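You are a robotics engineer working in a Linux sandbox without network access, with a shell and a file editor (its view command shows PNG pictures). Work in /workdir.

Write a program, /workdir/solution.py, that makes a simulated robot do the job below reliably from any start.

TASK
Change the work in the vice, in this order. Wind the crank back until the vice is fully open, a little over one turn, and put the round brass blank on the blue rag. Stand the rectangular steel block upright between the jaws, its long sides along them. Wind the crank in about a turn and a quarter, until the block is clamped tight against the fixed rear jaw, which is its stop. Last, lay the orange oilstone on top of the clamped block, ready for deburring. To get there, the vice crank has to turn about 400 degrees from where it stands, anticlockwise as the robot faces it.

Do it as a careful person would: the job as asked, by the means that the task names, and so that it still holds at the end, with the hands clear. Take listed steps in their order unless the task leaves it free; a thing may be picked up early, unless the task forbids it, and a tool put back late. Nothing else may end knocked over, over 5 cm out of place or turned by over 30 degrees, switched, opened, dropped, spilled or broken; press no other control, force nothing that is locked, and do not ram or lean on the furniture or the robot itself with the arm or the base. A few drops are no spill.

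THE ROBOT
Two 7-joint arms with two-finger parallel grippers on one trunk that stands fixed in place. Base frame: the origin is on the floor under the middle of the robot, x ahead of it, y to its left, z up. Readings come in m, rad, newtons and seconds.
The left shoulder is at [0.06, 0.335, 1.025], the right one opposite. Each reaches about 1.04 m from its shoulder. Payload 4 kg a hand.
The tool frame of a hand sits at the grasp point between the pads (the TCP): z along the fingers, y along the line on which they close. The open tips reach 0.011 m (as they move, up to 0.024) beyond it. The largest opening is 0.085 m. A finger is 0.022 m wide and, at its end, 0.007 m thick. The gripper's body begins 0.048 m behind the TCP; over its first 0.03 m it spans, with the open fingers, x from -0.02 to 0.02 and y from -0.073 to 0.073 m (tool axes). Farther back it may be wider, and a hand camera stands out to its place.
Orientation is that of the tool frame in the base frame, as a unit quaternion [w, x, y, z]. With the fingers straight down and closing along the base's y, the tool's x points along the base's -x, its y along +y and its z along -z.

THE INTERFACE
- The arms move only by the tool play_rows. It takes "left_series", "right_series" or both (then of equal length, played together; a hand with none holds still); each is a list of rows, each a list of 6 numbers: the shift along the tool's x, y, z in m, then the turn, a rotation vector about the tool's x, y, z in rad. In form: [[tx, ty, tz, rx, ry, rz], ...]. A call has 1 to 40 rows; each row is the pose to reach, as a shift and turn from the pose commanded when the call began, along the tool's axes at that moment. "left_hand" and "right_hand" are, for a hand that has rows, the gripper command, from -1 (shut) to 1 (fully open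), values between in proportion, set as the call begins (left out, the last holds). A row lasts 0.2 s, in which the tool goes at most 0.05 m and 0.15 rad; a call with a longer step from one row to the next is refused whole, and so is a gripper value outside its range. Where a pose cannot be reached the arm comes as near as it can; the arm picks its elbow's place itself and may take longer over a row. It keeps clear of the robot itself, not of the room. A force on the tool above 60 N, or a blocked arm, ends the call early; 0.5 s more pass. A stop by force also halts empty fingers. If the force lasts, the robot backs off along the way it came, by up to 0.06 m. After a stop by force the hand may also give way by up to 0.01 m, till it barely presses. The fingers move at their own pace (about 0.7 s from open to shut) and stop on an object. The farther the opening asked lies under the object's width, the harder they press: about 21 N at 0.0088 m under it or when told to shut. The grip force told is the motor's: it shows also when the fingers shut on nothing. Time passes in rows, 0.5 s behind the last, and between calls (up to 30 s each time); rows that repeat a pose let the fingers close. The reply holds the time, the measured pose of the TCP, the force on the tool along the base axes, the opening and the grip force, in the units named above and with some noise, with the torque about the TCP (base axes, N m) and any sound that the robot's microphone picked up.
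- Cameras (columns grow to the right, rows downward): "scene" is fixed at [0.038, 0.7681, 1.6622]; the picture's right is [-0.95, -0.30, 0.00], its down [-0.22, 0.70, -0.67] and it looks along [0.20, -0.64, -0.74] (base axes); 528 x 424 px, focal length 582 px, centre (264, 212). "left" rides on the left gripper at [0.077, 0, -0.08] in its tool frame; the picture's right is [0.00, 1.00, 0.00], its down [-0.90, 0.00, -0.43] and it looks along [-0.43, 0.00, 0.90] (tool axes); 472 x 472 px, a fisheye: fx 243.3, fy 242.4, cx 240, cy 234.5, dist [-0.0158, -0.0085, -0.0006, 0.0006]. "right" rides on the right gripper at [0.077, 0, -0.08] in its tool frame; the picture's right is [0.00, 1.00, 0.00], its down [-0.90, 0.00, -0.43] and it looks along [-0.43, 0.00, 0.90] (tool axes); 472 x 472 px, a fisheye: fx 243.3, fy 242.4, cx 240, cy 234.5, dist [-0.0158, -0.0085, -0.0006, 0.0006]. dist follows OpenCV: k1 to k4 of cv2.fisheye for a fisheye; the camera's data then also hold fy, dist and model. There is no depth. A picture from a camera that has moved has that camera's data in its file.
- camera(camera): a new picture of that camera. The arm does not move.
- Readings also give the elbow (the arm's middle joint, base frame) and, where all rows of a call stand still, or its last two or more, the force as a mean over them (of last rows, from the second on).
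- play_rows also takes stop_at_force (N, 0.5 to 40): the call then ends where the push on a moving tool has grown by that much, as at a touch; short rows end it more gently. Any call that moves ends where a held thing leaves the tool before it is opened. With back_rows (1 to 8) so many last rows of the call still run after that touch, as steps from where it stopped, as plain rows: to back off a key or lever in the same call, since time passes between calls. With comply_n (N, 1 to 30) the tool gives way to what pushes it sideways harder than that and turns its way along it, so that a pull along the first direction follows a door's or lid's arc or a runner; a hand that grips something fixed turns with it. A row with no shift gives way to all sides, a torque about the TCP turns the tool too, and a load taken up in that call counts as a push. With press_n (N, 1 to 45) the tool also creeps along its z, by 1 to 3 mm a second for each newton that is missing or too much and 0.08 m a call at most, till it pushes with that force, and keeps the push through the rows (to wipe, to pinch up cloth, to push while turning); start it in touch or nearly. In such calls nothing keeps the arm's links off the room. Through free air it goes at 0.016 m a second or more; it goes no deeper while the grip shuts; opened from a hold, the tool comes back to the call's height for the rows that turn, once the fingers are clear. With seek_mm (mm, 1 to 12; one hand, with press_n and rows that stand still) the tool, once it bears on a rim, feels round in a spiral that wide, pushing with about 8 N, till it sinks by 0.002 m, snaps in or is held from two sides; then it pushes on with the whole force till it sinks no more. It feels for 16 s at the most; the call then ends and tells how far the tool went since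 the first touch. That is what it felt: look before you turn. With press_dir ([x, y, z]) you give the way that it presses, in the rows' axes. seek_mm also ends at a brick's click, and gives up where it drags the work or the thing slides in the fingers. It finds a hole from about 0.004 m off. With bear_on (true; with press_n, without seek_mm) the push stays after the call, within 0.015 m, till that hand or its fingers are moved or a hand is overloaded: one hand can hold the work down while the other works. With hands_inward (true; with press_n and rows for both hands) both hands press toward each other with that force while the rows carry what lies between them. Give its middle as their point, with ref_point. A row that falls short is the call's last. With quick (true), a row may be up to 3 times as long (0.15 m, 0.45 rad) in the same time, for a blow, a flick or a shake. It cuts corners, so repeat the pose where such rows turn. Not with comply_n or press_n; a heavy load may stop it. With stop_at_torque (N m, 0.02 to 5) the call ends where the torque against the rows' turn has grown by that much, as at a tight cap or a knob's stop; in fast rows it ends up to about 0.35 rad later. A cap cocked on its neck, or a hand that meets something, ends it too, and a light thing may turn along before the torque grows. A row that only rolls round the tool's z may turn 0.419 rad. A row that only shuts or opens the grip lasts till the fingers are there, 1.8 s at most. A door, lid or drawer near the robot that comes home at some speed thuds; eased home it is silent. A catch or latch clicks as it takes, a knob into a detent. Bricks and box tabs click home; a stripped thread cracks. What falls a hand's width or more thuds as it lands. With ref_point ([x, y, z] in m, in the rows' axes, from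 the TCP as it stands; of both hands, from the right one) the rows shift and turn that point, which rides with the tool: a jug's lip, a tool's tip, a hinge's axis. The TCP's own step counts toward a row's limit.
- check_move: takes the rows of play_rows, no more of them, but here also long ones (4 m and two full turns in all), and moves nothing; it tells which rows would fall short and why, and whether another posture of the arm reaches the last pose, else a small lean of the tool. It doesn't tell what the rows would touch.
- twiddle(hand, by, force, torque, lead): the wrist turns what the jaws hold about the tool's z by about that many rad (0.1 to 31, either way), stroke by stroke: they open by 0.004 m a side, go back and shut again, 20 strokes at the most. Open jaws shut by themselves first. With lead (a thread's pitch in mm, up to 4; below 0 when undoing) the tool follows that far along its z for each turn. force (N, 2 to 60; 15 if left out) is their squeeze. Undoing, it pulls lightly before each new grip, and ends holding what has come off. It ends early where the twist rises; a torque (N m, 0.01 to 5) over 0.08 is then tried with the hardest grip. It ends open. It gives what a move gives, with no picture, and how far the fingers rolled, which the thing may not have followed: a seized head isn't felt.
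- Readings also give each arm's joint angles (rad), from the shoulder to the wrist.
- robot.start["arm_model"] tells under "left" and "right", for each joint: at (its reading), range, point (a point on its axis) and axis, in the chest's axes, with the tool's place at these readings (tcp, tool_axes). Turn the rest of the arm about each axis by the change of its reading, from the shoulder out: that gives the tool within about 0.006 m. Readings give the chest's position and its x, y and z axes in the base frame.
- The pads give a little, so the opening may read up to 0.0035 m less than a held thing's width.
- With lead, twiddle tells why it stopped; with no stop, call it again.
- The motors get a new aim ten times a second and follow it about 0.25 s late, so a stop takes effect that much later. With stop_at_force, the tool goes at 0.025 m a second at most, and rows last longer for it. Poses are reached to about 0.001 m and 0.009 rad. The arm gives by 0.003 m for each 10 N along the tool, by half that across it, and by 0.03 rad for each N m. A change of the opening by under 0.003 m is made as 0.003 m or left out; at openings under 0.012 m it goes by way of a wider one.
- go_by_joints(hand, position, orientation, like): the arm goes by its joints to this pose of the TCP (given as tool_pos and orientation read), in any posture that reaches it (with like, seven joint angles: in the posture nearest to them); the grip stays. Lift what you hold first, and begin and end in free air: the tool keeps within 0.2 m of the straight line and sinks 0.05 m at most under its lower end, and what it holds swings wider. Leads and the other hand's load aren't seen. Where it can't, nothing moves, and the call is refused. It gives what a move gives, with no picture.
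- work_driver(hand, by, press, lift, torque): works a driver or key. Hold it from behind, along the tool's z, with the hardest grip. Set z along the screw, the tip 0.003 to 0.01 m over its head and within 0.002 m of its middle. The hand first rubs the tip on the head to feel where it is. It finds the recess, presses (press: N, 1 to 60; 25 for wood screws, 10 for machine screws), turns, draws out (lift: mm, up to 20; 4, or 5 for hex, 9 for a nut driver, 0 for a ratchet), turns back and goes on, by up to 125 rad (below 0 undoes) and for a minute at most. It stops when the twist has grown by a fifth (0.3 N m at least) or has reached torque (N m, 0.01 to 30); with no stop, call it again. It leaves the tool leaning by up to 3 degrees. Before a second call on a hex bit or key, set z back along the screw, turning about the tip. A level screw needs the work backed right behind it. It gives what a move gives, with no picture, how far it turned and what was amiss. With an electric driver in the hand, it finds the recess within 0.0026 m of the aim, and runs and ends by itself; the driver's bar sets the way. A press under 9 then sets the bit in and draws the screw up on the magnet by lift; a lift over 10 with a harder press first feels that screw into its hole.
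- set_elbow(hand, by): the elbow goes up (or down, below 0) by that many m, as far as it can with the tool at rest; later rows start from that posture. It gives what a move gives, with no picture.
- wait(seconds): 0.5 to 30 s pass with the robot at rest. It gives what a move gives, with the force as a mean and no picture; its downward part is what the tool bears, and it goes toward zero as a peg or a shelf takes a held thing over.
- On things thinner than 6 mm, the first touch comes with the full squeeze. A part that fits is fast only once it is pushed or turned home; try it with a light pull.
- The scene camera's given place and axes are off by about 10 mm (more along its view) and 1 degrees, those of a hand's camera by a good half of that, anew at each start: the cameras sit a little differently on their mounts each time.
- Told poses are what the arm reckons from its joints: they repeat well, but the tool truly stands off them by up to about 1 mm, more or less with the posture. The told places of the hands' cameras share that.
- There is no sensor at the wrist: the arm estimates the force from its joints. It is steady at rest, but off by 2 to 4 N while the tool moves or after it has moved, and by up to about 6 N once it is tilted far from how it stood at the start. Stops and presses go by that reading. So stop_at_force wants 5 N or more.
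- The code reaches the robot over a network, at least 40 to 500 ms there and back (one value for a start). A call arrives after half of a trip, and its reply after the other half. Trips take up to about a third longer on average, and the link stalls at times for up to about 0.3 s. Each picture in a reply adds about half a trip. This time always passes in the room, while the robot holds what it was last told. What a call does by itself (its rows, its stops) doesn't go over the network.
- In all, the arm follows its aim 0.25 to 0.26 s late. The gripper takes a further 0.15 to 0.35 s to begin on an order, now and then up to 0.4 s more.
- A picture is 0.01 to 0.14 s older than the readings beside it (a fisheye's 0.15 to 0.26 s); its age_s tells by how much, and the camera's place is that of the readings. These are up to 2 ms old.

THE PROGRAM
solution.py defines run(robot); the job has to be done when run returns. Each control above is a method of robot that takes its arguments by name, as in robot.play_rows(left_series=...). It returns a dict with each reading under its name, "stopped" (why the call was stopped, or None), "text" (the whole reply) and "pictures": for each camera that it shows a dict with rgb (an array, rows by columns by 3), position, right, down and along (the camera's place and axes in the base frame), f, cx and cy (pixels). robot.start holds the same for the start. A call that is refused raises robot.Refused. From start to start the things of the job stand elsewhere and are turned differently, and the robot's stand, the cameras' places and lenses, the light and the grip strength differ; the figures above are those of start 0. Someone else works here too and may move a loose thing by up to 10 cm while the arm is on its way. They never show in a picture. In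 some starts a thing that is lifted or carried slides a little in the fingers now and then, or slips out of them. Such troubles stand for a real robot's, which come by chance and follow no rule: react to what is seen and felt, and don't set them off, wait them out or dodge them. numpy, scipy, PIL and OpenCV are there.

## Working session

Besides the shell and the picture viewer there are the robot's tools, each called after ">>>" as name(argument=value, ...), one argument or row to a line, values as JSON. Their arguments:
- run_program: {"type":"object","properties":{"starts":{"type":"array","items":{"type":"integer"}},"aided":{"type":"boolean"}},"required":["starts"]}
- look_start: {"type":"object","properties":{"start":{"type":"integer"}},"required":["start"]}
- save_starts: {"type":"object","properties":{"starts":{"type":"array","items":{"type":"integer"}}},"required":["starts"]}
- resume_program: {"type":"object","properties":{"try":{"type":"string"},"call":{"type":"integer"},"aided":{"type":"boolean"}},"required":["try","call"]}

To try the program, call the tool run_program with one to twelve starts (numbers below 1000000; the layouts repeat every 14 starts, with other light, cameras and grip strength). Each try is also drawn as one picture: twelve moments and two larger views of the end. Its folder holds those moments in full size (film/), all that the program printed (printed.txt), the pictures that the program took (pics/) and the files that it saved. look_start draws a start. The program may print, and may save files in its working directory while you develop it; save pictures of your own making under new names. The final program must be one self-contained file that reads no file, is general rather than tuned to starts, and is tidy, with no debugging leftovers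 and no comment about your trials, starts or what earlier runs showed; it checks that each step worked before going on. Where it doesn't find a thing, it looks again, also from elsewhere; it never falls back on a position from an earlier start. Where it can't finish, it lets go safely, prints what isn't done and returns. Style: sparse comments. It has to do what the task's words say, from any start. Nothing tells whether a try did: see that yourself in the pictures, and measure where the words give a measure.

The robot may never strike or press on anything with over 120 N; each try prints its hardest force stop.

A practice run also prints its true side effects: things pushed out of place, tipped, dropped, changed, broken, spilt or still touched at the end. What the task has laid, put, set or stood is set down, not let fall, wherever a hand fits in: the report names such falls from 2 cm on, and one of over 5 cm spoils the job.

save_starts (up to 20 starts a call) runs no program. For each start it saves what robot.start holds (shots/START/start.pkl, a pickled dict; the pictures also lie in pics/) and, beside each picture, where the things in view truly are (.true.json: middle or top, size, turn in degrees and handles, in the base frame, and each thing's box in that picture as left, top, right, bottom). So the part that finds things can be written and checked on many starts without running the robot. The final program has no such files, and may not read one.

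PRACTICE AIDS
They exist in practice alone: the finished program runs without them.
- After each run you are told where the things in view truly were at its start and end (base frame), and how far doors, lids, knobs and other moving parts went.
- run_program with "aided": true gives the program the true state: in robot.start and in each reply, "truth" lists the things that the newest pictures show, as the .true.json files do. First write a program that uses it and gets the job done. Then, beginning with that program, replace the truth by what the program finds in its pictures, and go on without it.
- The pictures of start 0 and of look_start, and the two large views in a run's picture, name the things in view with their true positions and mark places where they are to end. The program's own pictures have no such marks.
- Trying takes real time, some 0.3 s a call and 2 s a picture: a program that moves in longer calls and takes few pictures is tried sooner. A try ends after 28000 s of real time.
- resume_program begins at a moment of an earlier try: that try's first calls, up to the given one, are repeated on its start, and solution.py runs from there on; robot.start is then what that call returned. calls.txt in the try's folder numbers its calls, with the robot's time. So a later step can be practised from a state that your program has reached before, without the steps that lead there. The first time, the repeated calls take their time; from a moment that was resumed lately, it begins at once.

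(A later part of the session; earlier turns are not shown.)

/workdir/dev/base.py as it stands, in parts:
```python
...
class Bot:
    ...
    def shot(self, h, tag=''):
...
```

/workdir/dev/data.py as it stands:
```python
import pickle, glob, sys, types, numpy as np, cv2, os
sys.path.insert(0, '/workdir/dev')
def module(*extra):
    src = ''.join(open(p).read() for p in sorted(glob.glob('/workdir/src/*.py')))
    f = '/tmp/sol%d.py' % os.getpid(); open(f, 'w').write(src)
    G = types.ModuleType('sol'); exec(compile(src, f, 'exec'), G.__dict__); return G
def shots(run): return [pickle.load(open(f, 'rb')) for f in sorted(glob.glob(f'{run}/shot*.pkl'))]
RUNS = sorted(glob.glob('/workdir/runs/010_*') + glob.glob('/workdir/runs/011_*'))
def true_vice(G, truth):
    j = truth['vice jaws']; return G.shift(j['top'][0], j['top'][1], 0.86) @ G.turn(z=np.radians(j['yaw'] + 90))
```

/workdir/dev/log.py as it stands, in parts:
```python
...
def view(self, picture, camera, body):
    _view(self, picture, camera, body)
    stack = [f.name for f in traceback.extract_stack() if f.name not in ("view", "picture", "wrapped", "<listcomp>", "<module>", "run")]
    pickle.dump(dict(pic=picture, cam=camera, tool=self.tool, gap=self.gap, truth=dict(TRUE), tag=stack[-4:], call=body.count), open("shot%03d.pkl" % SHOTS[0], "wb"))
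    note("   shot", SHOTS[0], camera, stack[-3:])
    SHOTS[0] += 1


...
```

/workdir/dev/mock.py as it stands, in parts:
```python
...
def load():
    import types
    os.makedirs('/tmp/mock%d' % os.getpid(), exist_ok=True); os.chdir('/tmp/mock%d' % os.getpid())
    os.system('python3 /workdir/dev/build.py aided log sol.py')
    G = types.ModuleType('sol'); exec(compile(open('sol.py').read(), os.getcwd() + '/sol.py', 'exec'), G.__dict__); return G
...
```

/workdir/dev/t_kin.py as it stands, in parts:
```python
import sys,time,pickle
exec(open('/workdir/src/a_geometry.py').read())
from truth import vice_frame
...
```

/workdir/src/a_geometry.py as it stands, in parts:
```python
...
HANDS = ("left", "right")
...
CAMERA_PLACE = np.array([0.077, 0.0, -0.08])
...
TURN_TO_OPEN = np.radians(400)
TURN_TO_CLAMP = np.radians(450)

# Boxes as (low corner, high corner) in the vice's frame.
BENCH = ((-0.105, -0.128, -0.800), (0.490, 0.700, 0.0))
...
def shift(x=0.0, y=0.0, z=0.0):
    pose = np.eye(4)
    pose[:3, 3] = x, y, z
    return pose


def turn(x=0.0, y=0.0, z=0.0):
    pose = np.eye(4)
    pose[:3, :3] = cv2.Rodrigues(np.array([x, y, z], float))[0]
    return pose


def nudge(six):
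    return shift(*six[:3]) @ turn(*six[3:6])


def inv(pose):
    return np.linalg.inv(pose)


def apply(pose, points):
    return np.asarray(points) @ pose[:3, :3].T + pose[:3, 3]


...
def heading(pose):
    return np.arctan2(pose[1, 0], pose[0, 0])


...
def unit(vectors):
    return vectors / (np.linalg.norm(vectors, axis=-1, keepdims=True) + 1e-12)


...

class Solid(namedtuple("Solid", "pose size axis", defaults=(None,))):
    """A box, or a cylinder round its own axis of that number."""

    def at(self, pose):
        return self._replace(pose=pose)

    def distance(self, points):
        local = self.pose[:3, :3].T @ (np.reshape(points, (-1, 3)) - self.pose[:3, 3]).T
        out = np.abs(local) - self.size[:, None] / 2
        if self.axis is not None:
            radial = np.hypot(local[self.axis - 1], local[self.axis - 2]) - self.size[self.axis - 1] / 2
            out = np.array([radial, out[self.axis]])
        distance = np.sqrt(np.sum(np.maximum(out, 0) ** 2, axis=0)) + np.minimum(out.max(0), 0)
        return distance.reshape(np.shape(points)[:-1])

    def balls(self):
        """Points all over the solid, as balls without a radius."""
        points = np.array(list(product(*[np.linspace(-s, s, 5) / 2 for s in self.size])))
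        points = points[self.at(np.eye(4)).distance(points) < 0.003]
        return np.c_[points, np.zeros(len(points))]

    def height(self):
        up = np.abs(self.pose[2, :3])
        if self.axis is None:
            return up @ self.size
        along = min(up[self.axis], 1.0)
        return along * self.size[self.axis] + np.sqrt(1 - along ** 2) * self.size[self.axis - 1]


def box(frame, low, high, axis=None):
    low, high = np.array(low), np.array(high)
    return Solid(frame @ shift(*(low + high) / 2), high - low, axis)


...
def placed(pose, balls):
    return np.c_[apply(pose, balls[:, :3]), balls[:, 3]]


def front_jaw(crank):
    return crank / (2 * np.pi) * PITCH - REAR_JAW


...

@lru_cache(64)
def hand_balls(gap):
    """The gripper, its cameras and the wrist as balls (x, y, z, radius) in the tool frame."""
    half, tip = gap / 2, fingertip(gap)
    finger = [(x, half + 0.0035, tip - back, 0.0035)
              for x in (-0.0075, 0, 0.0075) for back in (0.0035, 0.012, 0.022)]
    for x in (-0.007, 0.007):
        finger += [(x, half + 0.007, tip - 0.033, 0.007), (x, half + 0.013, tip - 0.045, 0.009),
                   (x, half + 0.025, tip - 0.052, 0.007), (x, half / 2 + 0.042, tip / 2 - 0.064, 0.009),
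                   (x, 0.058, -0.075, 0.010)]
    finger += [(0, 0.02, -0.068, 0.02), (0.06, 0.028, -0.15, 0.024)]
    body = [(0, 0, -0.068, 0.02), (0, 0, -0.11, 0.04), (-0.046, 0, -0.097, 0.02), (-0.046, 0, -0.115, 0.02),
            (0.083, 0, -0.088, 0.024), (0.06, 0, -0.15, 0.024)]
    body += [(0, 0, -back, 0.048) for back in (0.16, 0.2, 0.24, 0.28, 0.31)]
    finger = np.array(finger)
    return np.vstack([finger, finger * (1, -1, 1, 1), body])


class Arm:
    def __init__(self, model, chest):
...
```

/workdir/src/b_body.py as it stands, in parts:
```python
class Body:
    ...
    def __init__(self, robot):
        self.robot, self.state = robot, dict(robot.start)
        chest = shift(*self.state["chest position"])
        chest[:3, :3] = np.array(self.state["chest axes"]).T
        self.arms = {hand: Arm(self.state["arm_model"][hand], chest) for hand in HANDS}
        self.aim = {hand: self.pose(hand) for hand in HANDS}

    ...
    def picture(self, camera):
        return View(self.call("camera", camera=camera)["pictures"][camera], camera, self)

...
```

View /workdir/dev/s.png

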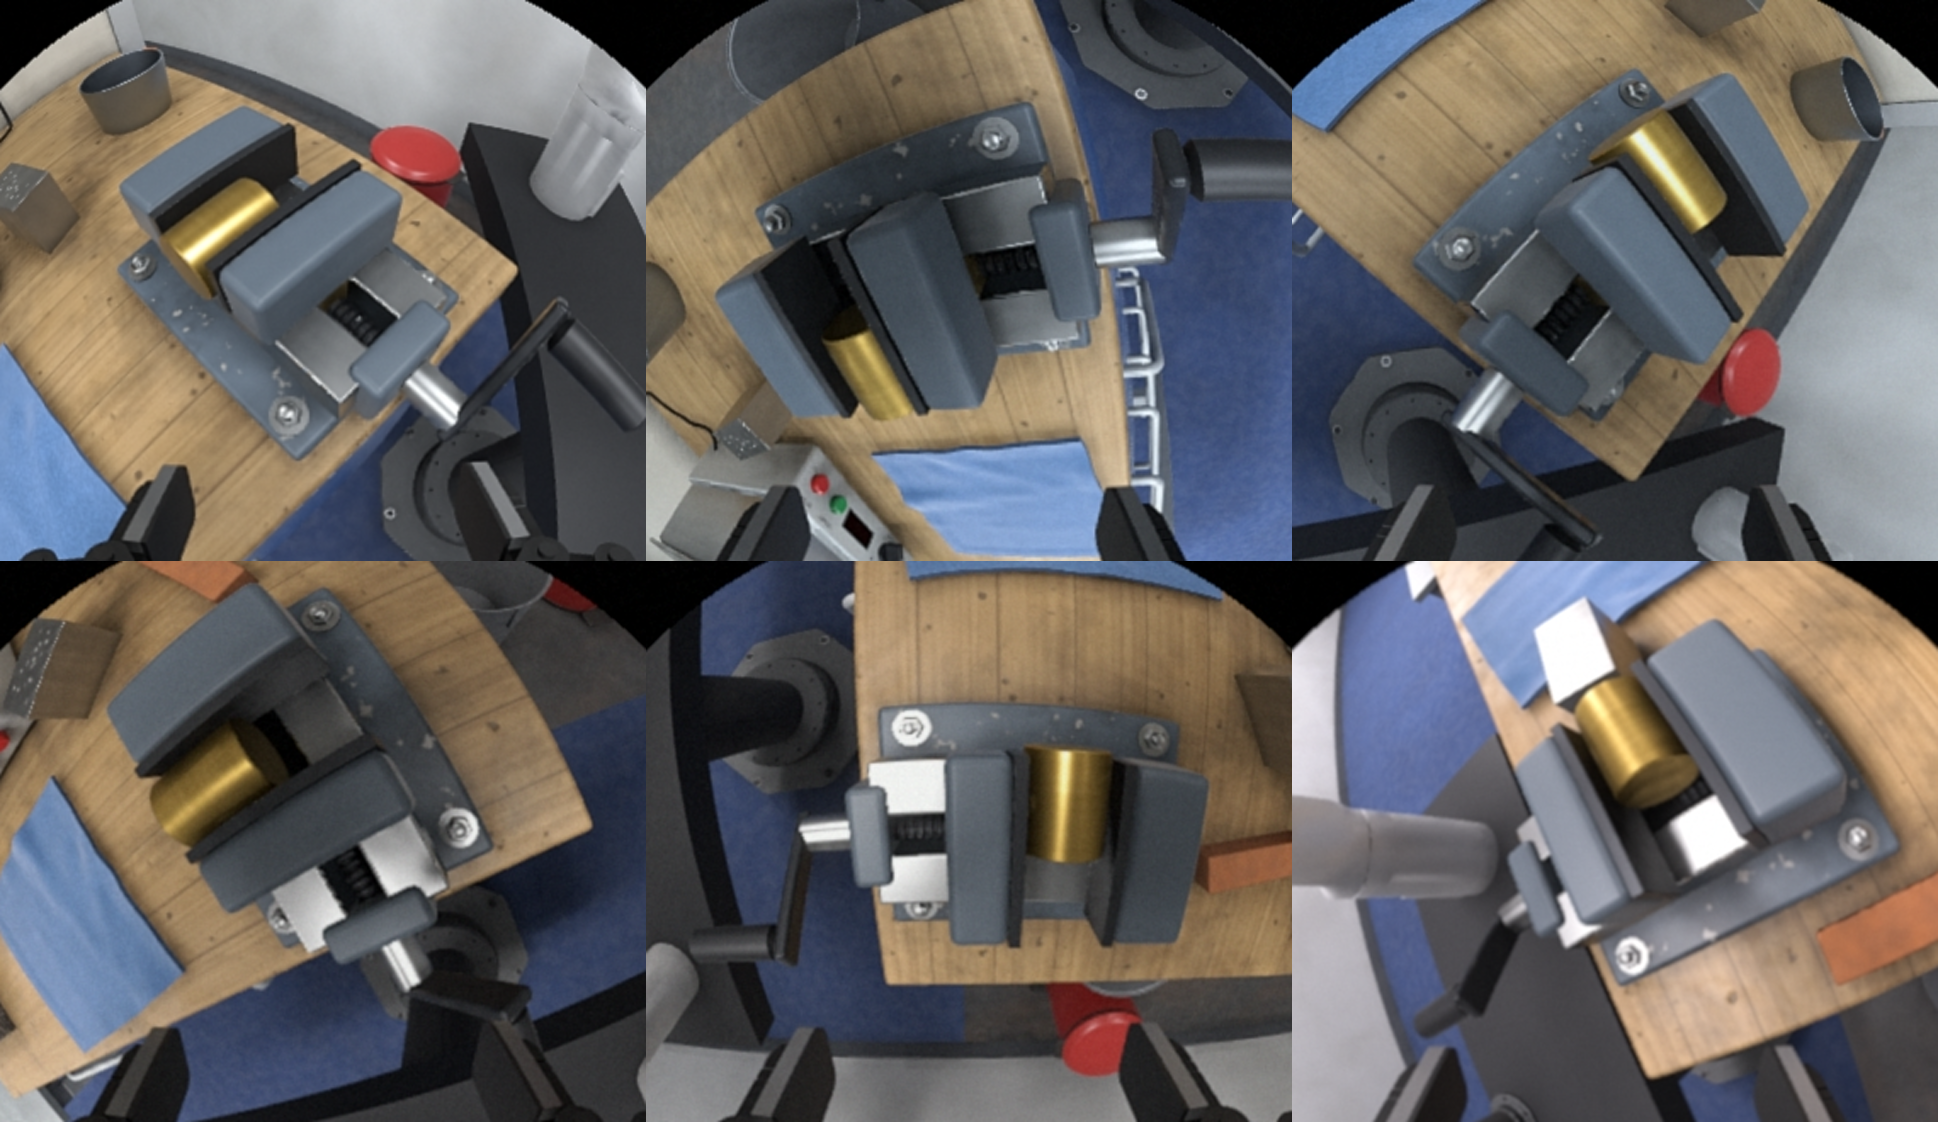

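```bash
cd /workdir && python3 - <<'E'
p='src/a_geometry.py'; s=open(p).read()
s=s.replace('''class Solid(namedtuple("Solid", "pose size axis", defaults=(None,))):
    """A box, or a cylinder round its own axis of that number."""
''','''@lru_cache(64)
def edge_points(size, axis):
    """Points along a solid's edges, each with the normals of the two faces that meet there."""
    half, axes, rows = np.array(size) / 2, np.eye(3), []
    if axis is None:
        for k, a, b in product(range(3), (-1, 1), (-1, 1)):
            first, second = a * axes[k - 1], b * axes[k - 2]
            for along in np.linspace(-1, 1, int(size[k] / EDGE_STEP) + 2)[1:-1]:
                rows.append(((first + second + along * axes[k]) * half, first, second))
    else:
        for end, angle in product((-1, 1), np.arange(0, 2 * np.pi, EDGE_STEP / half[axis - 1])):
            first, second = end * axes[axis], np.cos(angle) * axes[axis - 1] + np.sin(angle) * axes[axis - 2]
            rows.append(((first + second) * half, first, second))
    return np.swapaxes(rows, 0, 1)


class Solid(namedtuple("Solid", "pose size axis rounding", defaults=(None, 0.0))):
    """A box, or a cylinder round its own axis of that number."""
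''')
s=s.replace('''    def height(self):
''','''    def edges(self, eye):
        """Points on the edges that the eye can see, and the way these run there."""
        eye = apply(inv(self.pose), eye)
        points, first, second = edge_points(tuple(self.size), self.axis)
        along, sight = np.cross(first, second), eye - points
        facing = np.sum([np.sum(normal * sight, axis=1) > 0 for normal in (first, second)], axis=0)
        outward = unit(np.cross(along, sight))
        outward *= np.sign(np.sum(outward * (first + second), axis=1))[:, None]
        seen = facing == 1 if self.rounding else facing > 0
        points, along = (points + self.rounding * (outward - first - second))[seen], along[seen]
        if self.axis is not None:
            axis, radius = np.eye(3)[self.axis], self.size[self.axis - 1] / 2
            toward = eye * (1 - axis)
            sine = min(radius / np.linalg.norm(toward), 1.0)
            heights = np.arange(EDGE_STEP, self.size[self.axis], EDGE_STEP) - self.size[self.axis] / 2
            for side in (-1, 1):
                radial = sine * unit(toward) + side * np.sqrt(1 - sine ** 2) * np.cross(axis, unit(toward))
                points = np.vstack([points, radius * radial + np.outer(heights, axis)])
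                along = np.vstack([along, np.tile(axis, (len(heights), 1))])
        return apply(self.pose, points), along @ self.pose[:3, :3].T

    def hides(self, eye, points):
        eye, points = apply(inv(self.pose), eye), apply(inv(self.pose), points)
        half = np.maximum(self.size / 2 - 0.0006, 1e-4)
        crossings = np.array([-half - eye, half - eye])[:, None] / (points - eye + 1e-9)
        enter, leave = crossings.min(0).max(1), crossings.max(0).min(1)
        return (enter < np.minimum(leave, 1)) & (leave > 0)

    def height(self):
''')
s=s.replace('''def box(frame, low, high, axis=None):
    low, high = np.array(low), np.array(high)
    return Solid(frame @ shift(*(low + high) / 2), high - low, axis)''','''def box(frame, low, high, axis=None, rounding=0.0):
    low, high = np.array(low), np.array(high)
    return Solid(frame @ shift(*(low + high) / 2), high - low, axis, rounding)''')
s=s.replace("TURN_TO_CLAMP = np.radians(450)\n","TURN_TO_CLAMP = np.radians(450)\nEDGE_STEP = 0.004\n")
open(p,'w').write(s)
E
cat > src/c_vision.py <<'E'


Match = namedtuple("Match", "view points pixels normals weights")


class View:
    """A picture with its camera's model, its edges and its tints."""

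    def __init__(self, picture, camera, body):
        self.camera, self.mount = camera, body.mounts[camera]
        self.focal = np.array([picture["f"], picture.get("fy", picture["f"])])
        self.centre = np.array([picture["cx"], picture["cy"]]) - 0.5
        self.lens = np.r_[picture["dist"][::-1], 1] if "dist" in picture else None
        self.told = shift(*picture["position"])
        self.told[:3, :3] = Rotation.from_matrix(np.array([picture[k] for k in ("right", "down", "along")]).T).as_matrix()
        self.tool, self.gap = (body.pose(camera), body.gap(camera)) if camera in HANDS else (None, None)
        if camera in HANDS:
            self.told[:3, 3] = apply(self.tool, CAMERA_PLACE)
        self.rgb = np.asarray(picture["rgb"], np.float32)
        self.clear = self.unmasked()
        level = np.log(cv2.GaussianBlur(self.rgb, (0, 0), 0.7) + 40)
        x, y = (cv2.Sobel(level, -1, *order) / 8 for order in ((1, 0), (0, 1)))
        self.slopes = np.dstack([np.mean(y * y - x * x, axis=2), np.mean(-2 * x * y, axis=2)]) * self.clear[..., None]
        size = np.linalg.norm(self.slopes, axis=2, keepdims=True)
        self.grain = cv2.GaussianBlur(self.slopes / (size + 0.03 ** 2), (0, 0), 2.0)

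    @property
    def pose(self):
        return self.told @ nudge(self.mount)

    @property
    def eye(self):
        return self.pose[:3, 3]

    def bend(self, angle):
        return np.tan(np.minimum(angle, 1.5)) if self.lens is None else angle * np.polyval(self.lens, angle ** 2)

    def project(self, points):
        pose = self.pose
        local = (points - pose[:3, 3]) @ pose[:3, :3]
        radius = np.hypot(local[..., 0], local[..., 1]) + 1e-9
        scale = self.bend(np.minimum(np.arctan2(radius, local[..., 2]), 1.5)) / radius
        return local[..., :2] * scale[..., None] * self.focal + self.centre

    def ray(self, pixel):
        offset, angles = (pixel - self.centre) / self.focal, np.linspace(0, 1.4, 300)
        angle = np.interp(np.linalg.norm(offset), self.bend(angles), angles)
        return self.pose[:3, :3] @ np.r_[unit(offset) * np.sin(angle), np.cos(angle)]

    def unmasked(self):
        """Where the picture shows the room, not the lens's rim or the camera's own hand."""
        clear = np.ones(self.rgb.shape[:2], np.uint8)
        if self.tool is not None:
            clear = cv2.circle(0 * clear, tuple(self.centre.astype(int).tolist()), 252, 1, -1)
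            balls = placed(self.tool, hand_balls(round(self.gap, 3)))
            for pixel, ball in zip(self.project(balls[:, :3]), balls):
                radius = self.focal[0] * (ball[3] + 0.004) / max(np.linalg.norm(ball[:3] - self.eye), 0.05)
                cv2.circle(clear, tuple(pixel.astype(int).tolist()), int(radius), 0, -1)
        return clear.astype(np.float32)

    def read(self, image, pixels):
        grid = np.asarray(pixels, np.float32).reshape(-1, pixels.shape[-2], 2)
        if not grid.size:
            return np.zeros(pixels.shape[:-1] + image.shape[2:])
        return cv2.remap(image, grid, None, cv2.INTER_LINEAR).reshape(pixels.shape[:-1] + image.shape[2:])

    def outline(self, parts, others=()):
        """The parts' edges that nothing hides: points, and their direction in the picture."""
        eye, points, along = self.eye, [], []
        for part in parts:
            at, way = part.edges(eye)
            hidden = np.zeros(len(at), bool)
            for solid in list(parts) + list(others):
                if solid is not part:
                    hidden |= solid.hides(eye, at)
            points.append(at[~hidden])
            along.append(way[~hidden])
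        points, along = np.vstack(points), np.vstack(along)
        return points, unit(self.project(points + 0.001 * along) - self.project(points))

    def support(self, points, along, shifts):
        """How well the edges agree with the picture's at each of these shifts, summed over them."""
        grain = self.read(self.grain, self.project(points + shifts[:, None]))
        return np.sum(grain * doubled(along), axis=(1, 2))

    def match(self, parts, frame, others, reach):
        """Pairs the parts' edges with the picture's, up to so many pixels to either side."""
        points, along = self.outline([part.at(frame @ part.pose) for part in parts], others)
        inside = self.read(self.clear, self.project(points)) > 0.99
        points, along = points[inside], along[inside]
        pixels, normals = self.project(points), along[:, ::-1] * (1, -1)
        offsets = np.arange(-reach - 1, reach + 1.1)
        slopes = sum(self.read(self.slopes, (pixels + step * along)[:, None] + offsets[:, None] * normals[:, None])
                     for step in (-1.5, 0, 1.5)) / 3
        strength = np.sqrt(np.maximum(np.sum(slopes * doubled(along)[:, None], axis=2), 0))
        before, here, after = strength[:, :-2], strength[:, 1:-1], strength[:, 2:]
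        worth = here ** 2 / (here ** 2 + 0.025 ** 2) * (here > before) * (here >= after)
        peaks = offsets[1:-1] + (after - before) / np.maximum(4 * here - 2 * before - 2 * after, 1e-9)
        best = np.arange(len(points)), np.argmax(worth * np.exp(-0.5 * (offsets[1:-1] / reach) ** 2), axis=1)
        found = np.clip(peaks[best], -reach - 1, reach + 1)
        return Match(self, apply(inv(frame), points), pixels + found[:, None] * normals, normals, worth[best])


def doubled(along):
    return np.c_[along[:, 0] ** 2 - along[:, 1] ** 2, 2 * along[:, 0] * along[:, 1]]


def misfit(match, frame):
    return np.sum((match.view.project(apply(frame, match.points)) - match.pixels) * match.normals, axis=1)


def solve(matches, frame, give, tolerance, mounts=()):
    """The frame, moved as far as its give allows, that lays the matched edges on each other; fits the mounts too."""
    change = np.zeros(6)
    unknowns = [(change, k, give[k]) for k in np.flatnonzero(give)]
    unknowns += [(mount, k, MOUNT_GIVE[k]) for mount in mounts for k in range(6)]
    prior = np.array([1 / spread ** 2 for _, _, spread in unknowns])
    weights = np.concatenate([match.weights for match in matches])

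    def errors():
        return np.concatenate([misfit(match, frame @ nudge(change)) for match in matches])

    for _ in range(3):
        error, columns = errors(), []
        for values, k, _ in unknowns:
            values[k] += 1e-5
            columns.append((errors() - error) / 1e-5)
            values[k] -= 1e-5
        jacobian, now = np.array(columns), np.array([values[k] for values, k, _ in unknowns])
        trust = jacobian * weights / (1 + (error / tolerance) ** 2) * 0.2
        steps = np.linalg.solve(trust @ jacobian.T + np.diag(prior), -trust @ error - prior * now)
        for (values, k, _), step in zip(unknowns, steps):
            values[k] += step
    return frame @ nudge(change)


def fit(views, parts, frame, give, others=(), reaches=(6, 4, 3, 2), mounts=()):
    """Moves the frame, with the parts given in it, onto the pictures' edges."""
    for reach in reaches:
        frame = solve([view.match(parts, frame, others, reach) for view in views], frame, give, reach / 3, mounts)
    return frame


def agreement(views, parts, frame, others=()):
    """The share of the parts' edges that the pictures bear out, and how many points tell it."""
    matches = [view.match(parts, frame, others, 2) for view in views]
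    borne = np.concatenate([match.weights * np.exp(-0.5 * (misfit(match, frame) / 1.2) ** 2) for match in matches])
    return borne.sum() / (len(borne) + 10), len(borne)


def grid(*spans):
    """All offsets within so many steps, for each (step, count)."""
    return np.array(list(product(*[step * np.arange(-count, count + 1) for step, count in spans])))


def scan(views, parts, frames, shifts, others=()):
    """The best of these frames at the best of these shifts, with its score."""
    best = (-np.inf, frames[0])
    for frame in frames:
        outlines = [view.outline([part.at(frame @ part.pose) for part in parts], others) for view in views]
        scores = sum(view.support(*outline, shifts) for view, outline in zip(views, outlines))
        score = scores.max() / (sum(len(points) for points, _ in outlines) + 10)
        if score > best[0]:
            best = (score, shift(*shifts[np.argmax(scores)]) @ frame)
    return best


MOUNT_GIVE = np.array([0.006, 0.006, 0.008, 0.01, 0.01, 0.01])
FREE = np.array([0.02, 0.02, 0.02, 0.03, 0.03, 0.1])
UPRIGHT = np.array([0.02, 0.02, 0.02, 0, 0, 0.1])
STANDING = np.array([0.02, 0.02, 0, 0, 0, 0.2])

DIM = dict(pu0=-0.091, pu1=0.086, pv=0.069, pz=0.012, pr=0.002, bu0=-0.104, bu1=-0.082, bv=0.028, bz=0.054, br=0.003,
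           ru0=-0.091, ru1=0.072, rv0=0.012, rv1=0.040, rz=0.045, m0=-0.034, m1=-0.006, mv=0.046, mz=0.080, jr=0.003,
           j0=0.030, j1=0.070, jv=0.046, jz=0.080, kv=0.046, kz=0.080, k0=-0.006, k1=0.030, wu=0.071, wv=0.056, wr=0.011, wz=0.014,
           sr=0.009, s0=-0.133, front=0.0, rear=0.023, zlow=0.046, sz=0.028)


def vice_parts(crank):
    """The vice as it looks, in its own frame."""
    d, frame, front = DIM, np.eye(4), front_jaw(crank)
    return [box(frame, (d['pu0'], -d['pv'], 0), (d['pu1'], d['pv'], d['pz']), rounding=d['pr']),
            box(frame, (d['bu0'], -d['bv'], 0.005), (d['bu1'], d['bv'], d['bz']), rounding=d['br']),
            box(frame, (front + d['m0'], -d['mv'], d['zlow']), (front + d['m1'], d['mv'], d['mz']), rounding=d['jr']),
            box(frame, (d['j0'], -d['jv'], d['zlow']), (d['j1'], d['jv'], d['jz']), rounding=d['jr']),
            box(frame, (front + d['k0'], -d['kv'], d['zlow']), (front + d['front'], d['kv'], d['kz'])),
            box(frame, (d['rear'], -d['kv'], d['zlow']), (d['k1'], d['kv'], d['kz'])),
            box(frame, (d['ru0'], d['rv0'], 0.012), (d['ru1'], d['rv1'], d['rz'])),
            box(frame, (d['ru0'], -d['rv1'], 0.012), (d['ru1'], -d['rv0'], d['rz'])),
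            box(shift(z=d['sz']), (d['s0'], -d['sr'], -d['sr']), (d['bu0'], d['sr'], d['sr']), 0)] + [
            box(shift(x * d['wu'], y * d['wv']), (-d['wr'], -d['wr'], d['wz'] - 0.002), (d['wr'], d['wr'], d['wz']), 2)
            for x, y in product((-1, 1), repeat=2)]
E
sed -i 's/        self.aim = {hand: self.pose(hand) for hand in HANDS}/&\n        self.mounts = {camera: np.zeros(6) for camera in HANDS + ("scene",)}/' src/b_body.py
cat >> dev/data.py <<'E'
class FakeBody:
    def __init__(s): s.mounts = {c: np.zeros(6) for c in ('left', 'right', 'scene')}
    def pose(s, h): return s.tool
    def gap(s, h): return s.g
def views_of(G, run, body=None):
    body = body or FakeBody(); out = []
    for s in shots(run):
        body.tool, body.g = s['tool'], s['gap']; v = G.View(s['pic'], s['cam'], body); v.shot = s; out.append(v)
    return out, body
def draw(G, v, solids, others=(), zoom=2, crop=None, mask=False, col=(255, 0, 0), im=None):
    if im is None:
        im = v.rgb.copy()
        if mask: im[v.clear < 0.5] += (0, 60, 0)
        im = cv2.resize(im.clip(0, 255).astype(np.uint8), None, fx=zoom, fy=zoom, interpolation=cv2.INTER_CUBIC)
    if solids:
        for p in (v.project(v.outline(solids, others)[0]) + 0.5) * zoom - 0.5:
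            if np.abs(p).max() < 5000: cv2.circle(im, (int(round(p[0])), int(round(p[1]))), 1, col, -1)
    return im if crop is None else im[int(crop[0] * zoom):int(crop[1] * zoom), int(crop[2] * zoom):int(crop[3] * zoom)]
def tile(ims, cols, out='/workdir/dev/s.png'):
    h = max(i.shape[0] for i in ims); w = max(i.shape[1] for i in ims)
    ims = [cv2.copyMakeBorder(i, 0, h - i.shape[0], 0, w - i.shape[1], 0) for i in ims]
    while len(ims) % cols: ims.append(np.zeros_like(ims[0]))
    cv2.imwrite(out, np.vstack([np.hstack(ims[r:r + cols]) for r in range(0, len(ims), cols)])[..., ::-1])
E
cat > dev/t_vice.py <<'E'
from data import *
import time
G=module(); out={}
for r in RUNS:
    V,body=views_of(G,r); T=true_vice(G,V[3].shot['truth']); W=[v for v in V if v.shot['tag'][-1]=='survey']
    parts=G.vice_parts(G.TURN_TO_OPEN)+[G.Solid(G.shift(0.003,0.023,0.065),G.BLANK,1)]
    t=time.time(); M=[];ag=[]
    for v in W:
        sc,F=G.scan([v],parts,[T@G.turn(z=a) for a in (-0.04,0,0.04)],G.grid((0.004,5),(0.004,5),(0.008,2)))
        F=G.fit([v],parts,F,G.FREE); M.append(v.match(parts,F,(),2)); ag.append(G.agreement([v],parts,F)[0])
    mounts=[body.mounts[h] for h in G.HANDS]
    F=T
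    for tol in (8,3,1): F=G.solve(M,F,G.UPRIGHT,tol,mounts)
    F=G.fit(W,parts,F,G.UPRIGHT,reaches=(3,2,2),mounts=mounts)
    E=G.inv(T)@F
    print(r[-11:],'err',(E[:3,3]*1e3).round(2),round(np.degrees(G.heading(E)),2),'ag min %.2f med %.2f joint %.2f'%(min(ag),np.median(ag),G.agreement(W,parts,F)[0]),'%.1fs'%(time.time()-t),(mounts[0]*1e3).round(0),(mounts[1]*1e3).round(0))
    out[r]=(body.mounts,F)
    if r.endswith('t24'): tile([draw(G,v,[p.at(F@p.pose) for p in parts],zoom=2,crop=(0,330,80,400)) for v in (W[1],W[6],W[8],W[0],W[7],W[9])],3)
pickle.dump(out,open('/workdir/dev/mounts.pkl','wb'))
E
python3 dev/t_vice.py
```

```text
/010_start2 err [0.56 0.06 2.48] -0.06 ag min 0.50 med 0.60 joint 0.53 2.6s [ 4.  3. -3. -7. -6. -1.] [ 2. -2. 10.  4.  1. -3.]
/010_start7 err [-0.04 -0.28  1.38] -0.08 ag min 0.51 med 0.60 joint 0.57 2.5s [-1. -1. -2. -1. -3.  6.] [ 3. -2.  4.  2. -2.  6.]
011_start14 err [-0.3  -0.08  2.34] 0.33 ag min 0.50 med 0.59 joint 0.57 2.4s [  3.   2. -12.  -5.   3.  -6.] [ 1. -2.  4. -6. -1.  4.]
011_start15 err [-0.38  0.72  1.2 ] 0.1 ag min 0.53 med 0.61 joint 0.56 2.4s [ -2.  -4.  -7.  -8. -21.  -8.] [ -1.  -4. -13.  12.  -5.  -1.]
011_start17 err [0.89 0.17 1.51] -0.18 ag min 0.53 med 0.60 joint 0.55 2.4s [ 3. -3. -1. -2. -4.  1.] [ 1. -3. -7. 10.  0. -3.]
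011_start18 err [-0.2   0.21  1.3 ] 0.14 ag min 0.52 med 0.61 joint 0.56 2.5s [-2.  3.  1. -2.  0. 12.] [ -0.   4. -11. -12.   4.   2.]
011_start19 err [ 0.12 -0.2   2.05] 0.3 ag min 0.54 med 0.60 joint 0.55 2.4s [ 4.  3.  3. -2. -2.  4.] [-2.  1.  1.  0. -0. -2.]
011_start20 err [ 0.17 -0.17  1.55] 0.11 ag min 0.52 med 0.61 joint 0.55 2.4s [ -2.   2.  10.  -4.  -9. -10.] [ -0.  -3. -13.   1.   2.   5.]
011_start22 err [ 0.71 -0.08  1.04] -0.0 ag min 0.44 med 0.59 joint 0.55 2.5s [  3.  -3.  -3.  -4. -10.  11.] [ -1.   3.  -2. -16.  10.   8.]
011_start23 err [ 0.79 -0.27  2.52] -0.05 ag min 0.53 med 0.59 joint 0.54 2.4s [  2.   1.   9.  -0. -15.   8.] [ 1.  6. -3. -9. -4.  5.]
011_start24 err [0.42 0.65 1.81] 0.07 ag min 0.51 med 0.60 joint 0.55 2.4s [  0.   4. -12.  17.  -2.   9.] [ 5. -2.  4. -5.  2.  4.]
011_start25 err [0.14 0.63 1.75] 0.16 ag min 0.51 med 0.60 joint 0.55 2.4s [ -2.  -7.  15.  -2. -10.  -1.] [ 2. -4.  2.  3. -0.  0.]
011_start26 err [-0.07  0.27  2.55] 0.03 ag min 0.52 med 0.60 joint 0.53 2.4s [ -4.   0. -12. -12.  16.   3.] [ 0.  1.  5.  5. -3.  1.]
011_start27 err [-0.33  0.37  2.1 ] 0.36 ag min 0.49 med 0.57 joint 0.53 2.4s [2. 2. 3. 6. 0. 4.] [  4.  -4.   0. -19.  -6.  -0.]
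```

View /workdir/dev/s.png

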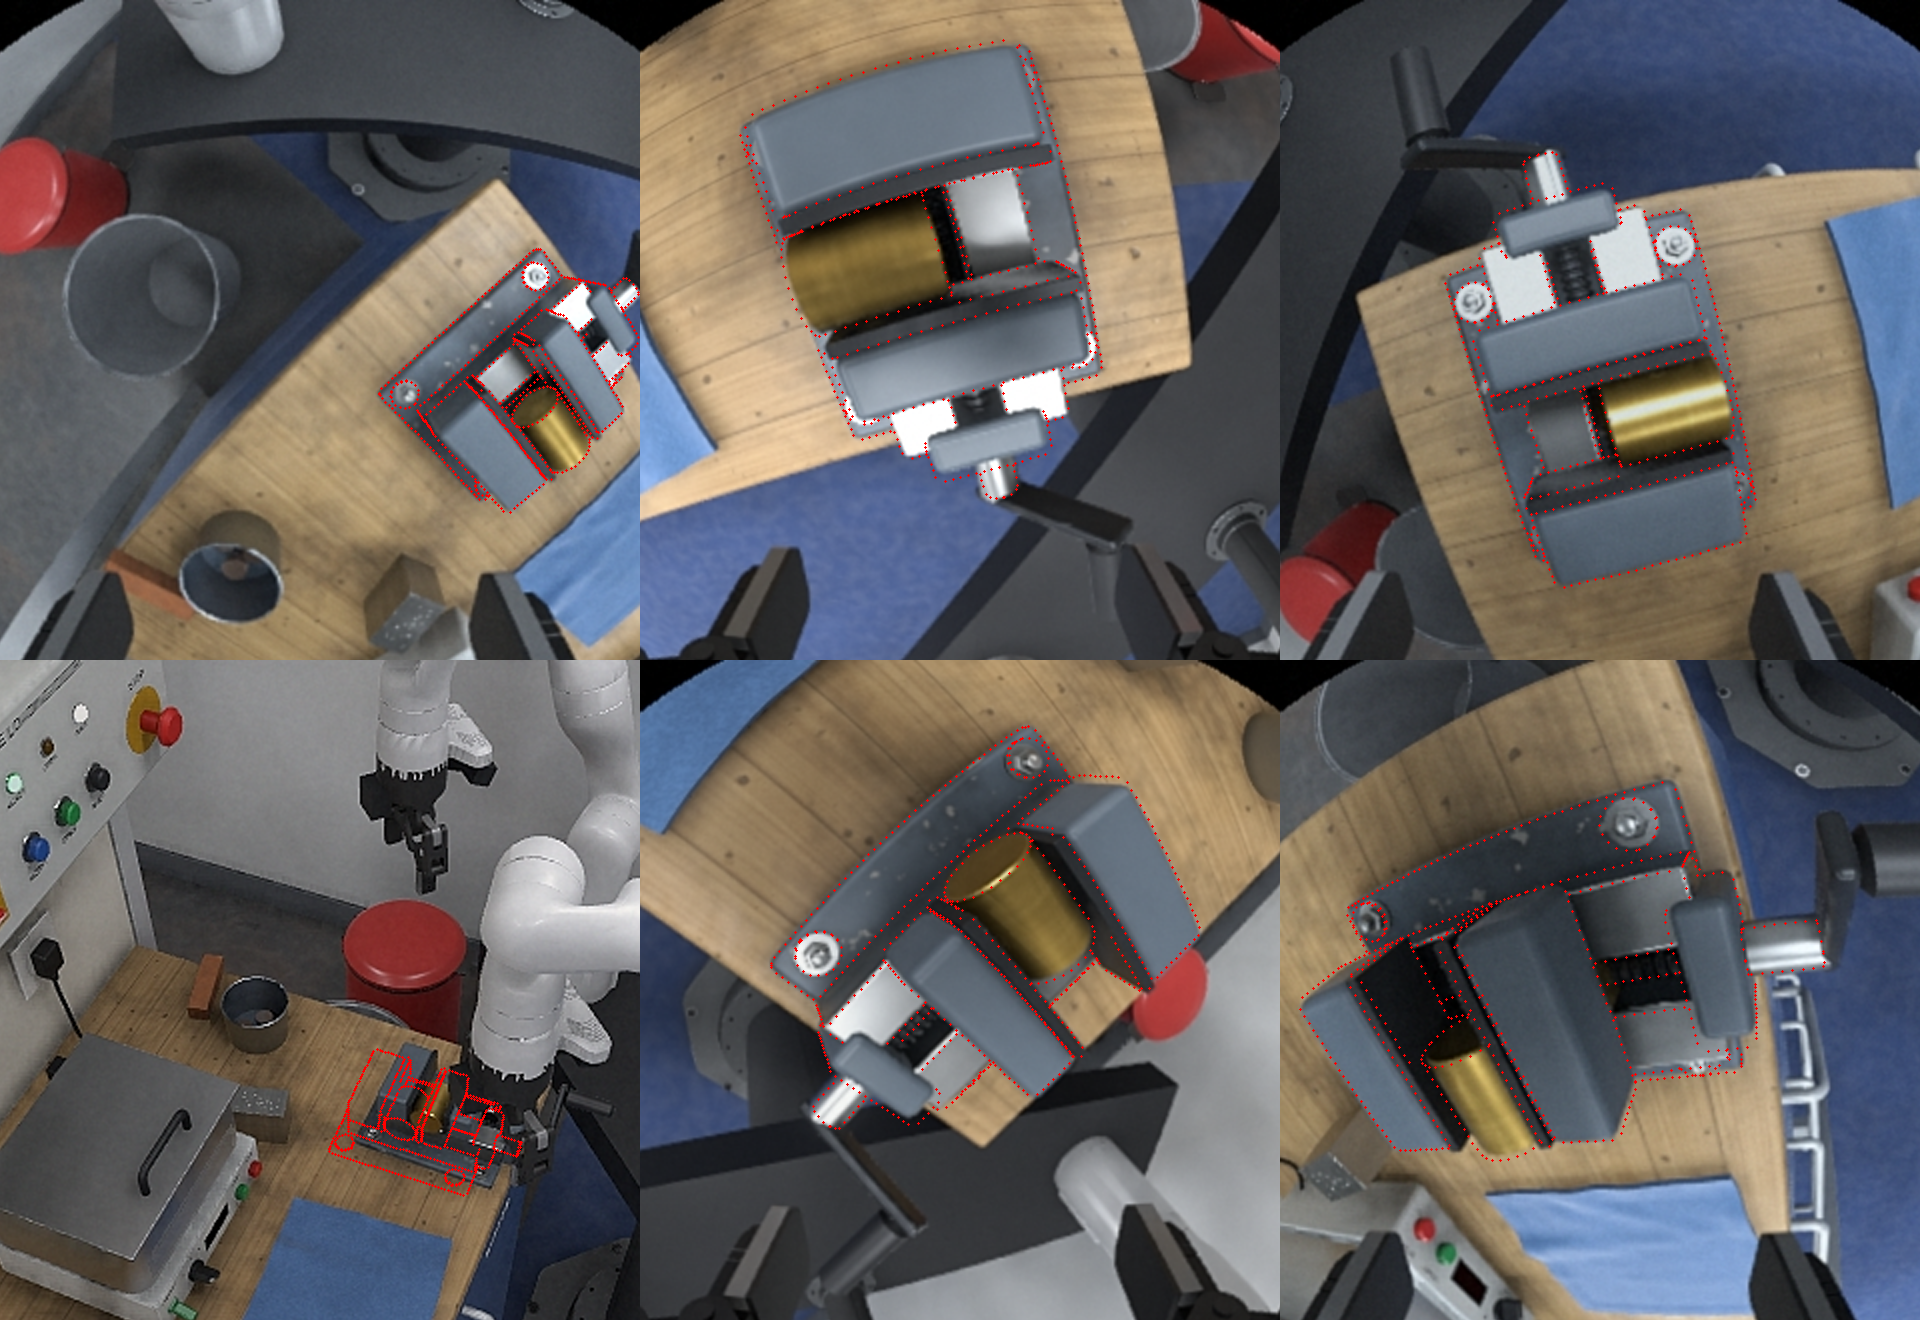

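```bash
cd /workdir && cat > dev/t_dim.py <<'E'
from data import *
G=module(); saved=pickle.load(open('/workdir/dev/mounts.pkl','rb'))
D=G.DIM; D.update(blu=0.003,blv=0.023,blz=0.065,bll=0.05,blr=0.04,f=0.0,cx=0.0,cy=0.0)
for a in sys.argv[1:]: k,x=a.split('='); D[k]=float(x)
def model(): return G.vice_parts(G.TURN_TO_OPEN)+[G.Solid(G.shift(D['blu'],D['blv'],D['blz']),np.array([D['blr'],D['bll'],D['blr']]),1)]
keys=[k for k in D if k not in ('pr','br','jr','ru1','f','cx','cy')]
runs=[]
for r in RUNS:
    V,body=views_of(G,r); T=true_vice(G,V[3].shot['truth']); W=[v for v in V[3:] if v.shot['tag'][-1]=='survey']
    for h in G.HANDS: body.mounts[h][:]=saved[r][0][h]
    for v in W: v.rgb=None; v.grain=None
    runs.append([W,body,T,np.zeros(6)])
    F=G.fit(W,model(),T,np.array([.0005,.0005,.0003,0,0,.002]),reaches=(3,),mounts=[body.mounts[h] for h in G.HANDS])
D0=dict(D)
for it,reach in enumerate((4,3,3,2,2,2)):
    parts=model(); n=len(keys); N=n+18*len(runs); H=np.zeros((N,N)); g=np.zeros(N); ags=[]
    var=[]
    for k in keys:
        D[k]+=1e-4; var.append(model()); D[k]-=1e-4
    for ri,(W,body,T,ch) in enumerate(runs):
        F=T@G.nudge(ch)
        for v in W:
            placed=[p.at(F@p.pose) for p in parts]
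            for pi,p in enumerate(parts):
                m=v.match([p],F,[q for j,q in enumerate(placed) if j!=pi],reach)
                if not len(m.points): continue
                e=G.misfit(m,F); rel=(m.points-p.pose[:3,3])/p.size; J=np.zeros((len(e),N))
                for ki in range(n):
                    q=var[ki][pi]
                    if np.abs(q.size-p.size).max()+np.abs(q.pose-p.pose).max()>1e-9:
                        J[:,ki]=(G.misfit(m._replace(points=q.pose[:3,3]+rel*q.size),F)-e)/1e-4
                o=n+18*ri
                for k in (0,1,2,5):
                    c=ch.copy(); c[k]+=1e-5; J[:,o+k]=(G.misfit(m,T@G.nudge(c))-e)/1e-5
                o+=6+6*G.HANDS.index(v.camera)
                for k in range(6):
                    v.mount[k]+=1e-5; J[:,o+k]=(G.misfit(m,F)-e)/1e-5; v.mount[k]-=1e-5
                w=m.weights/(1+(e/(reach/3))**2)*0.2; nz=np.flatnonzero(np.abs(J).max(0)); Jn=J[:,nz]
                H[np.ix_(nz,nz)]+=Jn.T@(Jn*w[:,None]); g[nz]+=Jn.T@(w*e); ags.append(m.weights*np.exp(-.5*(e/1.2)**2))
    sig=np.r_[np.full(n,0.002),np.tile(np.r_[.0006,.0006,.0003,1,1,.003,G.MOUNT_GIVE,G.MOUNT_GIVE],len(runs))]
    now=np.r_[[D[k]-D0[k] for k in keys],np.concatenate([np.r_[ch,b.mounts['left'],b.mounts['right']] for _,b,_,ch in runs])]
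    st=np.linalg.solve(H+np.diag(sig**-2),-g-now/sig**2)
    for k,s in zip(keys,st): D[k]+=s
    for ri,(W,b,T,ch) in enumerate(runs):
        s=st[n+18*ri:][:18]; ch+=s[:6]; b.mounts['left']+=s[6:12]; b.mounts['right']+=s[12:]
    print(it,'agree %.4f'%np.concatenate(ags).mean(),'step %.2f'%(np.abs(st[:n]).max()*1e3),flush=True)
print({k:round(D[k]*1e3,1) for k in keys}); print(np.array([r[3] for r in runs]).mean(0)*1e3,np.array([r[3] for r in runs]).std(0)*1e3)
print('mount mean',np.mean([[r[1].mounts[h] for h in G.HANDS] for r in runs],(0,1))*1e3,'std',np.std([[r[1].mounts[h] for h in G.HANDS] for r in runs],(0,1))*1e3)
E
export OMP_NUM_THREADS=1 OPENBLAS_NUM_THREADS=1; (python3 dev/t_dim.py > /tmp/a.txt &  python3 dev/t_dim.py jr=0.0045 br=0.004 pr=0.003 > /tmp/b.txt; wait); cat /tmp/a.txt /tmp/b.txt
```

```text
Traceback (most recent call last):
  File "/workdir/dev/t_dim.py", line 25, in <module>
    m=v.match([p],F,[q for j,q in enumerate(placed) if j!=pi],reach)
  File "/tmp/sol3115.py", line 497, in match
    inside = self.read(self.clear, self.project(points)) > 0.99
             ~~~~~~~~~^^^^^^^^^^^^^^^^^^^^^^^^^^^^^^^^^^
  File "/tmp/sol3115.py", line 470, in read
    grid = np.asarray(pixels, np.float32).reshape(-1, pixels.shape[-2], 2)
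ValueError: cannot reshape array of size 0 into shape (0,2)
Traceback (most recent call last):
  File "/workdir/dev/t_dim.py", line 25, in <module>
    m=v.match([p],F,[q for j,q in enumerate(placed) if j!=pi],reach)
  File "/tmp/sol3116.py", line 497, in match
    inside = self.read(self.clear, self.project(points)) > 0.99
             ~~~~~~~~~^^^^^^^^^^^^^^^^^^^^^^^^^^^^^^^^^^
  File "/tmp/sol3116.py", line 470, in read
    grid = np.asarray(pixels, np.float32).reshape(-1, pixels.shape[-2], 2)
ValueError: cannot reshape array of size 0 into shape (0,2)
```

```bash
cd /workdir && python3 - <<'E'
p='src/c_vision.py'; s=open(p).read()
s=s.replace('''        grid = np.asarray(pixels, np.float32).reshape(-1, pixels.shape[-2], 2)
        if not grid.size:
            return np.zeros(pixels.shape[:-1] + image.shape[2:])
        return cv2.remap(image, grid, None, cv2.INTER_LINEAR).reshape(pixels.shape[:-1] + image.shape[2:])''','''        shape = pixels.shape[:-1] + image.shape[2:]
        if not pixels.size:
            return np.zeros(shape)
        places = pixels.astype(np.float32).reshape(-1, pixels.shape[-2], 2)
        return cv2.remap(image, places, None, cv2.INTER_LINEAR).reshape(shape)''')
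open(p,'w').write(s)
E
export OMP_NUM_THREADS=1 OPENBLAS_NUM_THREADS=1; (python3 dev/t_dim.py > /tmp/a.txt &  python3 dev/t_dim.py jr=0.0045 br=0.004 pr=0.003 > /tmp/b.txt; wait); cat /tmp/a.txt /tmp/b.txt
```

```text
0 agree 0.5277 step 3.70
1 agree 0.6274 step 1.31
2 agree 0.6691 step 1.40
3 agree 0.7029 step 0.63
4 agree 0.7146 step 0.39
5 agree 0.7209 step 0.25
{'pu0': np.float64(-91.7), 'pu1': np.float64(91.1), 'pv': np.float64(71.0), 'pz': np.float64(10.3), 'bu0': np.float64(-103.6), 'bu1': np.float64(-82.0), 'bv': np.float64(27.8), 'bz': np.float64(49.0), 'ru0': np.float64(-90.9), 'rv0': np.float64(11.5), 'rv1': np.float64(40.3), 'rz': np.float64(44.1), 'm0': np.float64(-32.5), 'm1': np.float64(-5.5), 'mv': np.float64(45.2), 'mz': np.float64(85.3), 'j0': np.float64(32.1), 'j1': np.float64(70.6), 'jv': np.float64(45.3), 'jz': np.float64(84.9), 'kv': np.float64(45.3), 'kz': np.float64(84.9), 'k0': np.float64(-6.1), 'k1': np.float64(32.4), 'wu': np.float64(71.4), 'wv': np.float64(57.1), 'wr': np.float64(10.7), 'wz': np.float64(14.0), 'sr': np.float64(9.6), 's0': np.float64(-133.6), 'front': np.float64(1.5), 'rear': np.float64(25.4), 'zlow': np.float64(46.5), 'sz': np.float64(28.8), 'blu': np.float64(4.7), 'blv': np.float64(23.5), 'blz': np.float64(65.1), 'bll': np.float64(50.4), 'blr': np.float64(40.3)}
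[-0.91303565  0.16064623  0.00813729  0.          0.          0.29823996] [0.42334862 0.33712504 0.25751585 0.         0.         0.74215409]
mount mean [ 0.85947506  1.70958868 -4.40719165  2.24380907 -1.65839311  0.56280645] std [2.14818803 3.45181315 7.5878761  7.30792724 6.4533736  5.60351032]
0 agree 0.5221 step 3.79
1 agree 0.6284 step 1.33
2 agree 0.6695 step 1.40
3 agree 0.7007 step 0.70
4 agree 0.7128 step 0.36
5 agree 0.7181 step 0.25
{'pu0': np.float64(-91.7), 'pu1': np.float64(91.1), 'pv': np.float64(71.0), 'pz': np.float64(10.9), 'bu0': np.float64(-103.7), 'bu1': np.float64(-81.9), 'bv': np.float64(27.9), 'bz': np.float64(49.4), 'ru0': np.float64(-90.9), 'rv0': np.float64(11.5), 'rv1': np.float64(40.3), 'rz': np.float64(44.1), 'm0': np.float64(-32.7), 'm1': np.float64(-5.3), 'mv': np.float64(45.5), 'mz': np.float64(86.0), 'j0': np.float64(32.0), 'j1': np.float64(70.8), 'jv': np.float64(45.5), 'jz': np.float64(85.5), 'kv': np.float64(45.3), 'kz': np.float64(85.0), 'k0': np.float64(-6.0), 'k1': np.float64(32.4), 'wu': np.float64(71.3), 'wv': np.float64(57.0), 'wr': np.float64(10.7), 'wz': np.float64(14.0), 'sr': np.float64(9.6), 's0': np.float64(-133.6), 'front': np.float64(1.5), 'rear': np.float64(25.4), 'zlow': np.float64(46.1), 'sz': np.float64(28.8), 'blu': np.float64(4.7), 'blv': np.float64(23.5), 'blz': np.float64(65.1), 'bll': np.float64(50.4), 'blr': np.float64(40.2)}
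[-0.92024941  0.16030959  0.00623077  0.          0.          0.32713846] [0.42297555 0.33316011 0.25565399 0.         0.         0.70759207]
mount mean [ 0.87191594  1.66145399 -4.31488625  2.18282957 -1.7049107   0.5006999 ] std [2.14999752 3.42689368 7.57619167 7.27763583 6.56099317 5.58263417]
```

```bash
cd /workdir && python3 - <<'E'
import sys; sys.path.insert(0,'/workdir/dev')
from data import *
G=module()
N={"blank": "short brass blank", "block": "milled steel block", "stone": "oilstone"}
for r in RUNS:
    S=shots(r); out=[]
    for a,b in zip(S,S[1:]):
        if a['tag'][-1]=='pick_and_place' and b['tag'][-1]=='pick_and_place':
            n=min(N,key=lambda n:np.linalg.norm(b['tool'][:3,3]-b['truth'][N[n]]['centre']))
            pa,pb=(G.apply(G.inv(s['tool']),s['truth'][N[n]]['centre']) for s in (a,b))
            out.append('%s %s t%d'%(n,((pb-pa)*1e3).round().astype(int),b['truth'][N[n]]['tilt']))
    print(r[-11:],*out)
E
```

```text
/010_start2 blank [ 0 -1  5] t90 block [0 0 5] t0 stone [0 0 4] t0
/010_start7 blank [0 0 0] t90 block [0 0 0] t0 stone [0 0 0] t0
011_start14 blank [0 0 0] t90 block [1 0 0] t0 stone [ 0 -1  0] t0
011_start15 blank [0 0 0] t90 block [0 0 0] t0 stone [0 0 0] t0
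011_start17 blank [ 0 -1  0] t90 block [ 1 -2  0] t0 stone [ 0 -2  1] t6
011_start18 blank [-1  0  3] t90 block [0 3 3] t1 stone [0 1 4] t0
011_start19 blank [-1  1  0] t90 block [-1  0 -1] t0 stone [1 0 0] t0
011_start20 blank [0 0 1] t90 block [ 1 -1  3] t1 stone [0 0 0] t0
011_start22 blank [-1  1  0] t90 block [-1  2  0] t0 stone [0 0 4] t0
011_start23 blank [ 0 -1  0] t90 block [0 1 0] t0 stone [0 0 6] t1
011_start24 blank [-1 -1  5] t90 block [1 0 7] t0 stone [0 0 3] t1
011_start25 blank [0 0 1] t90 block [ 0 -1  0] t0 stone [-1  0  1] t0
011_start26 blank [-1  1  0] t90 block [ 0 -1  1] t1 stone [-2 -1  1] t9
011_start27 blank [1 0 1] t90 block [-2  0  4] t1 stone [0 0 0] t0
```

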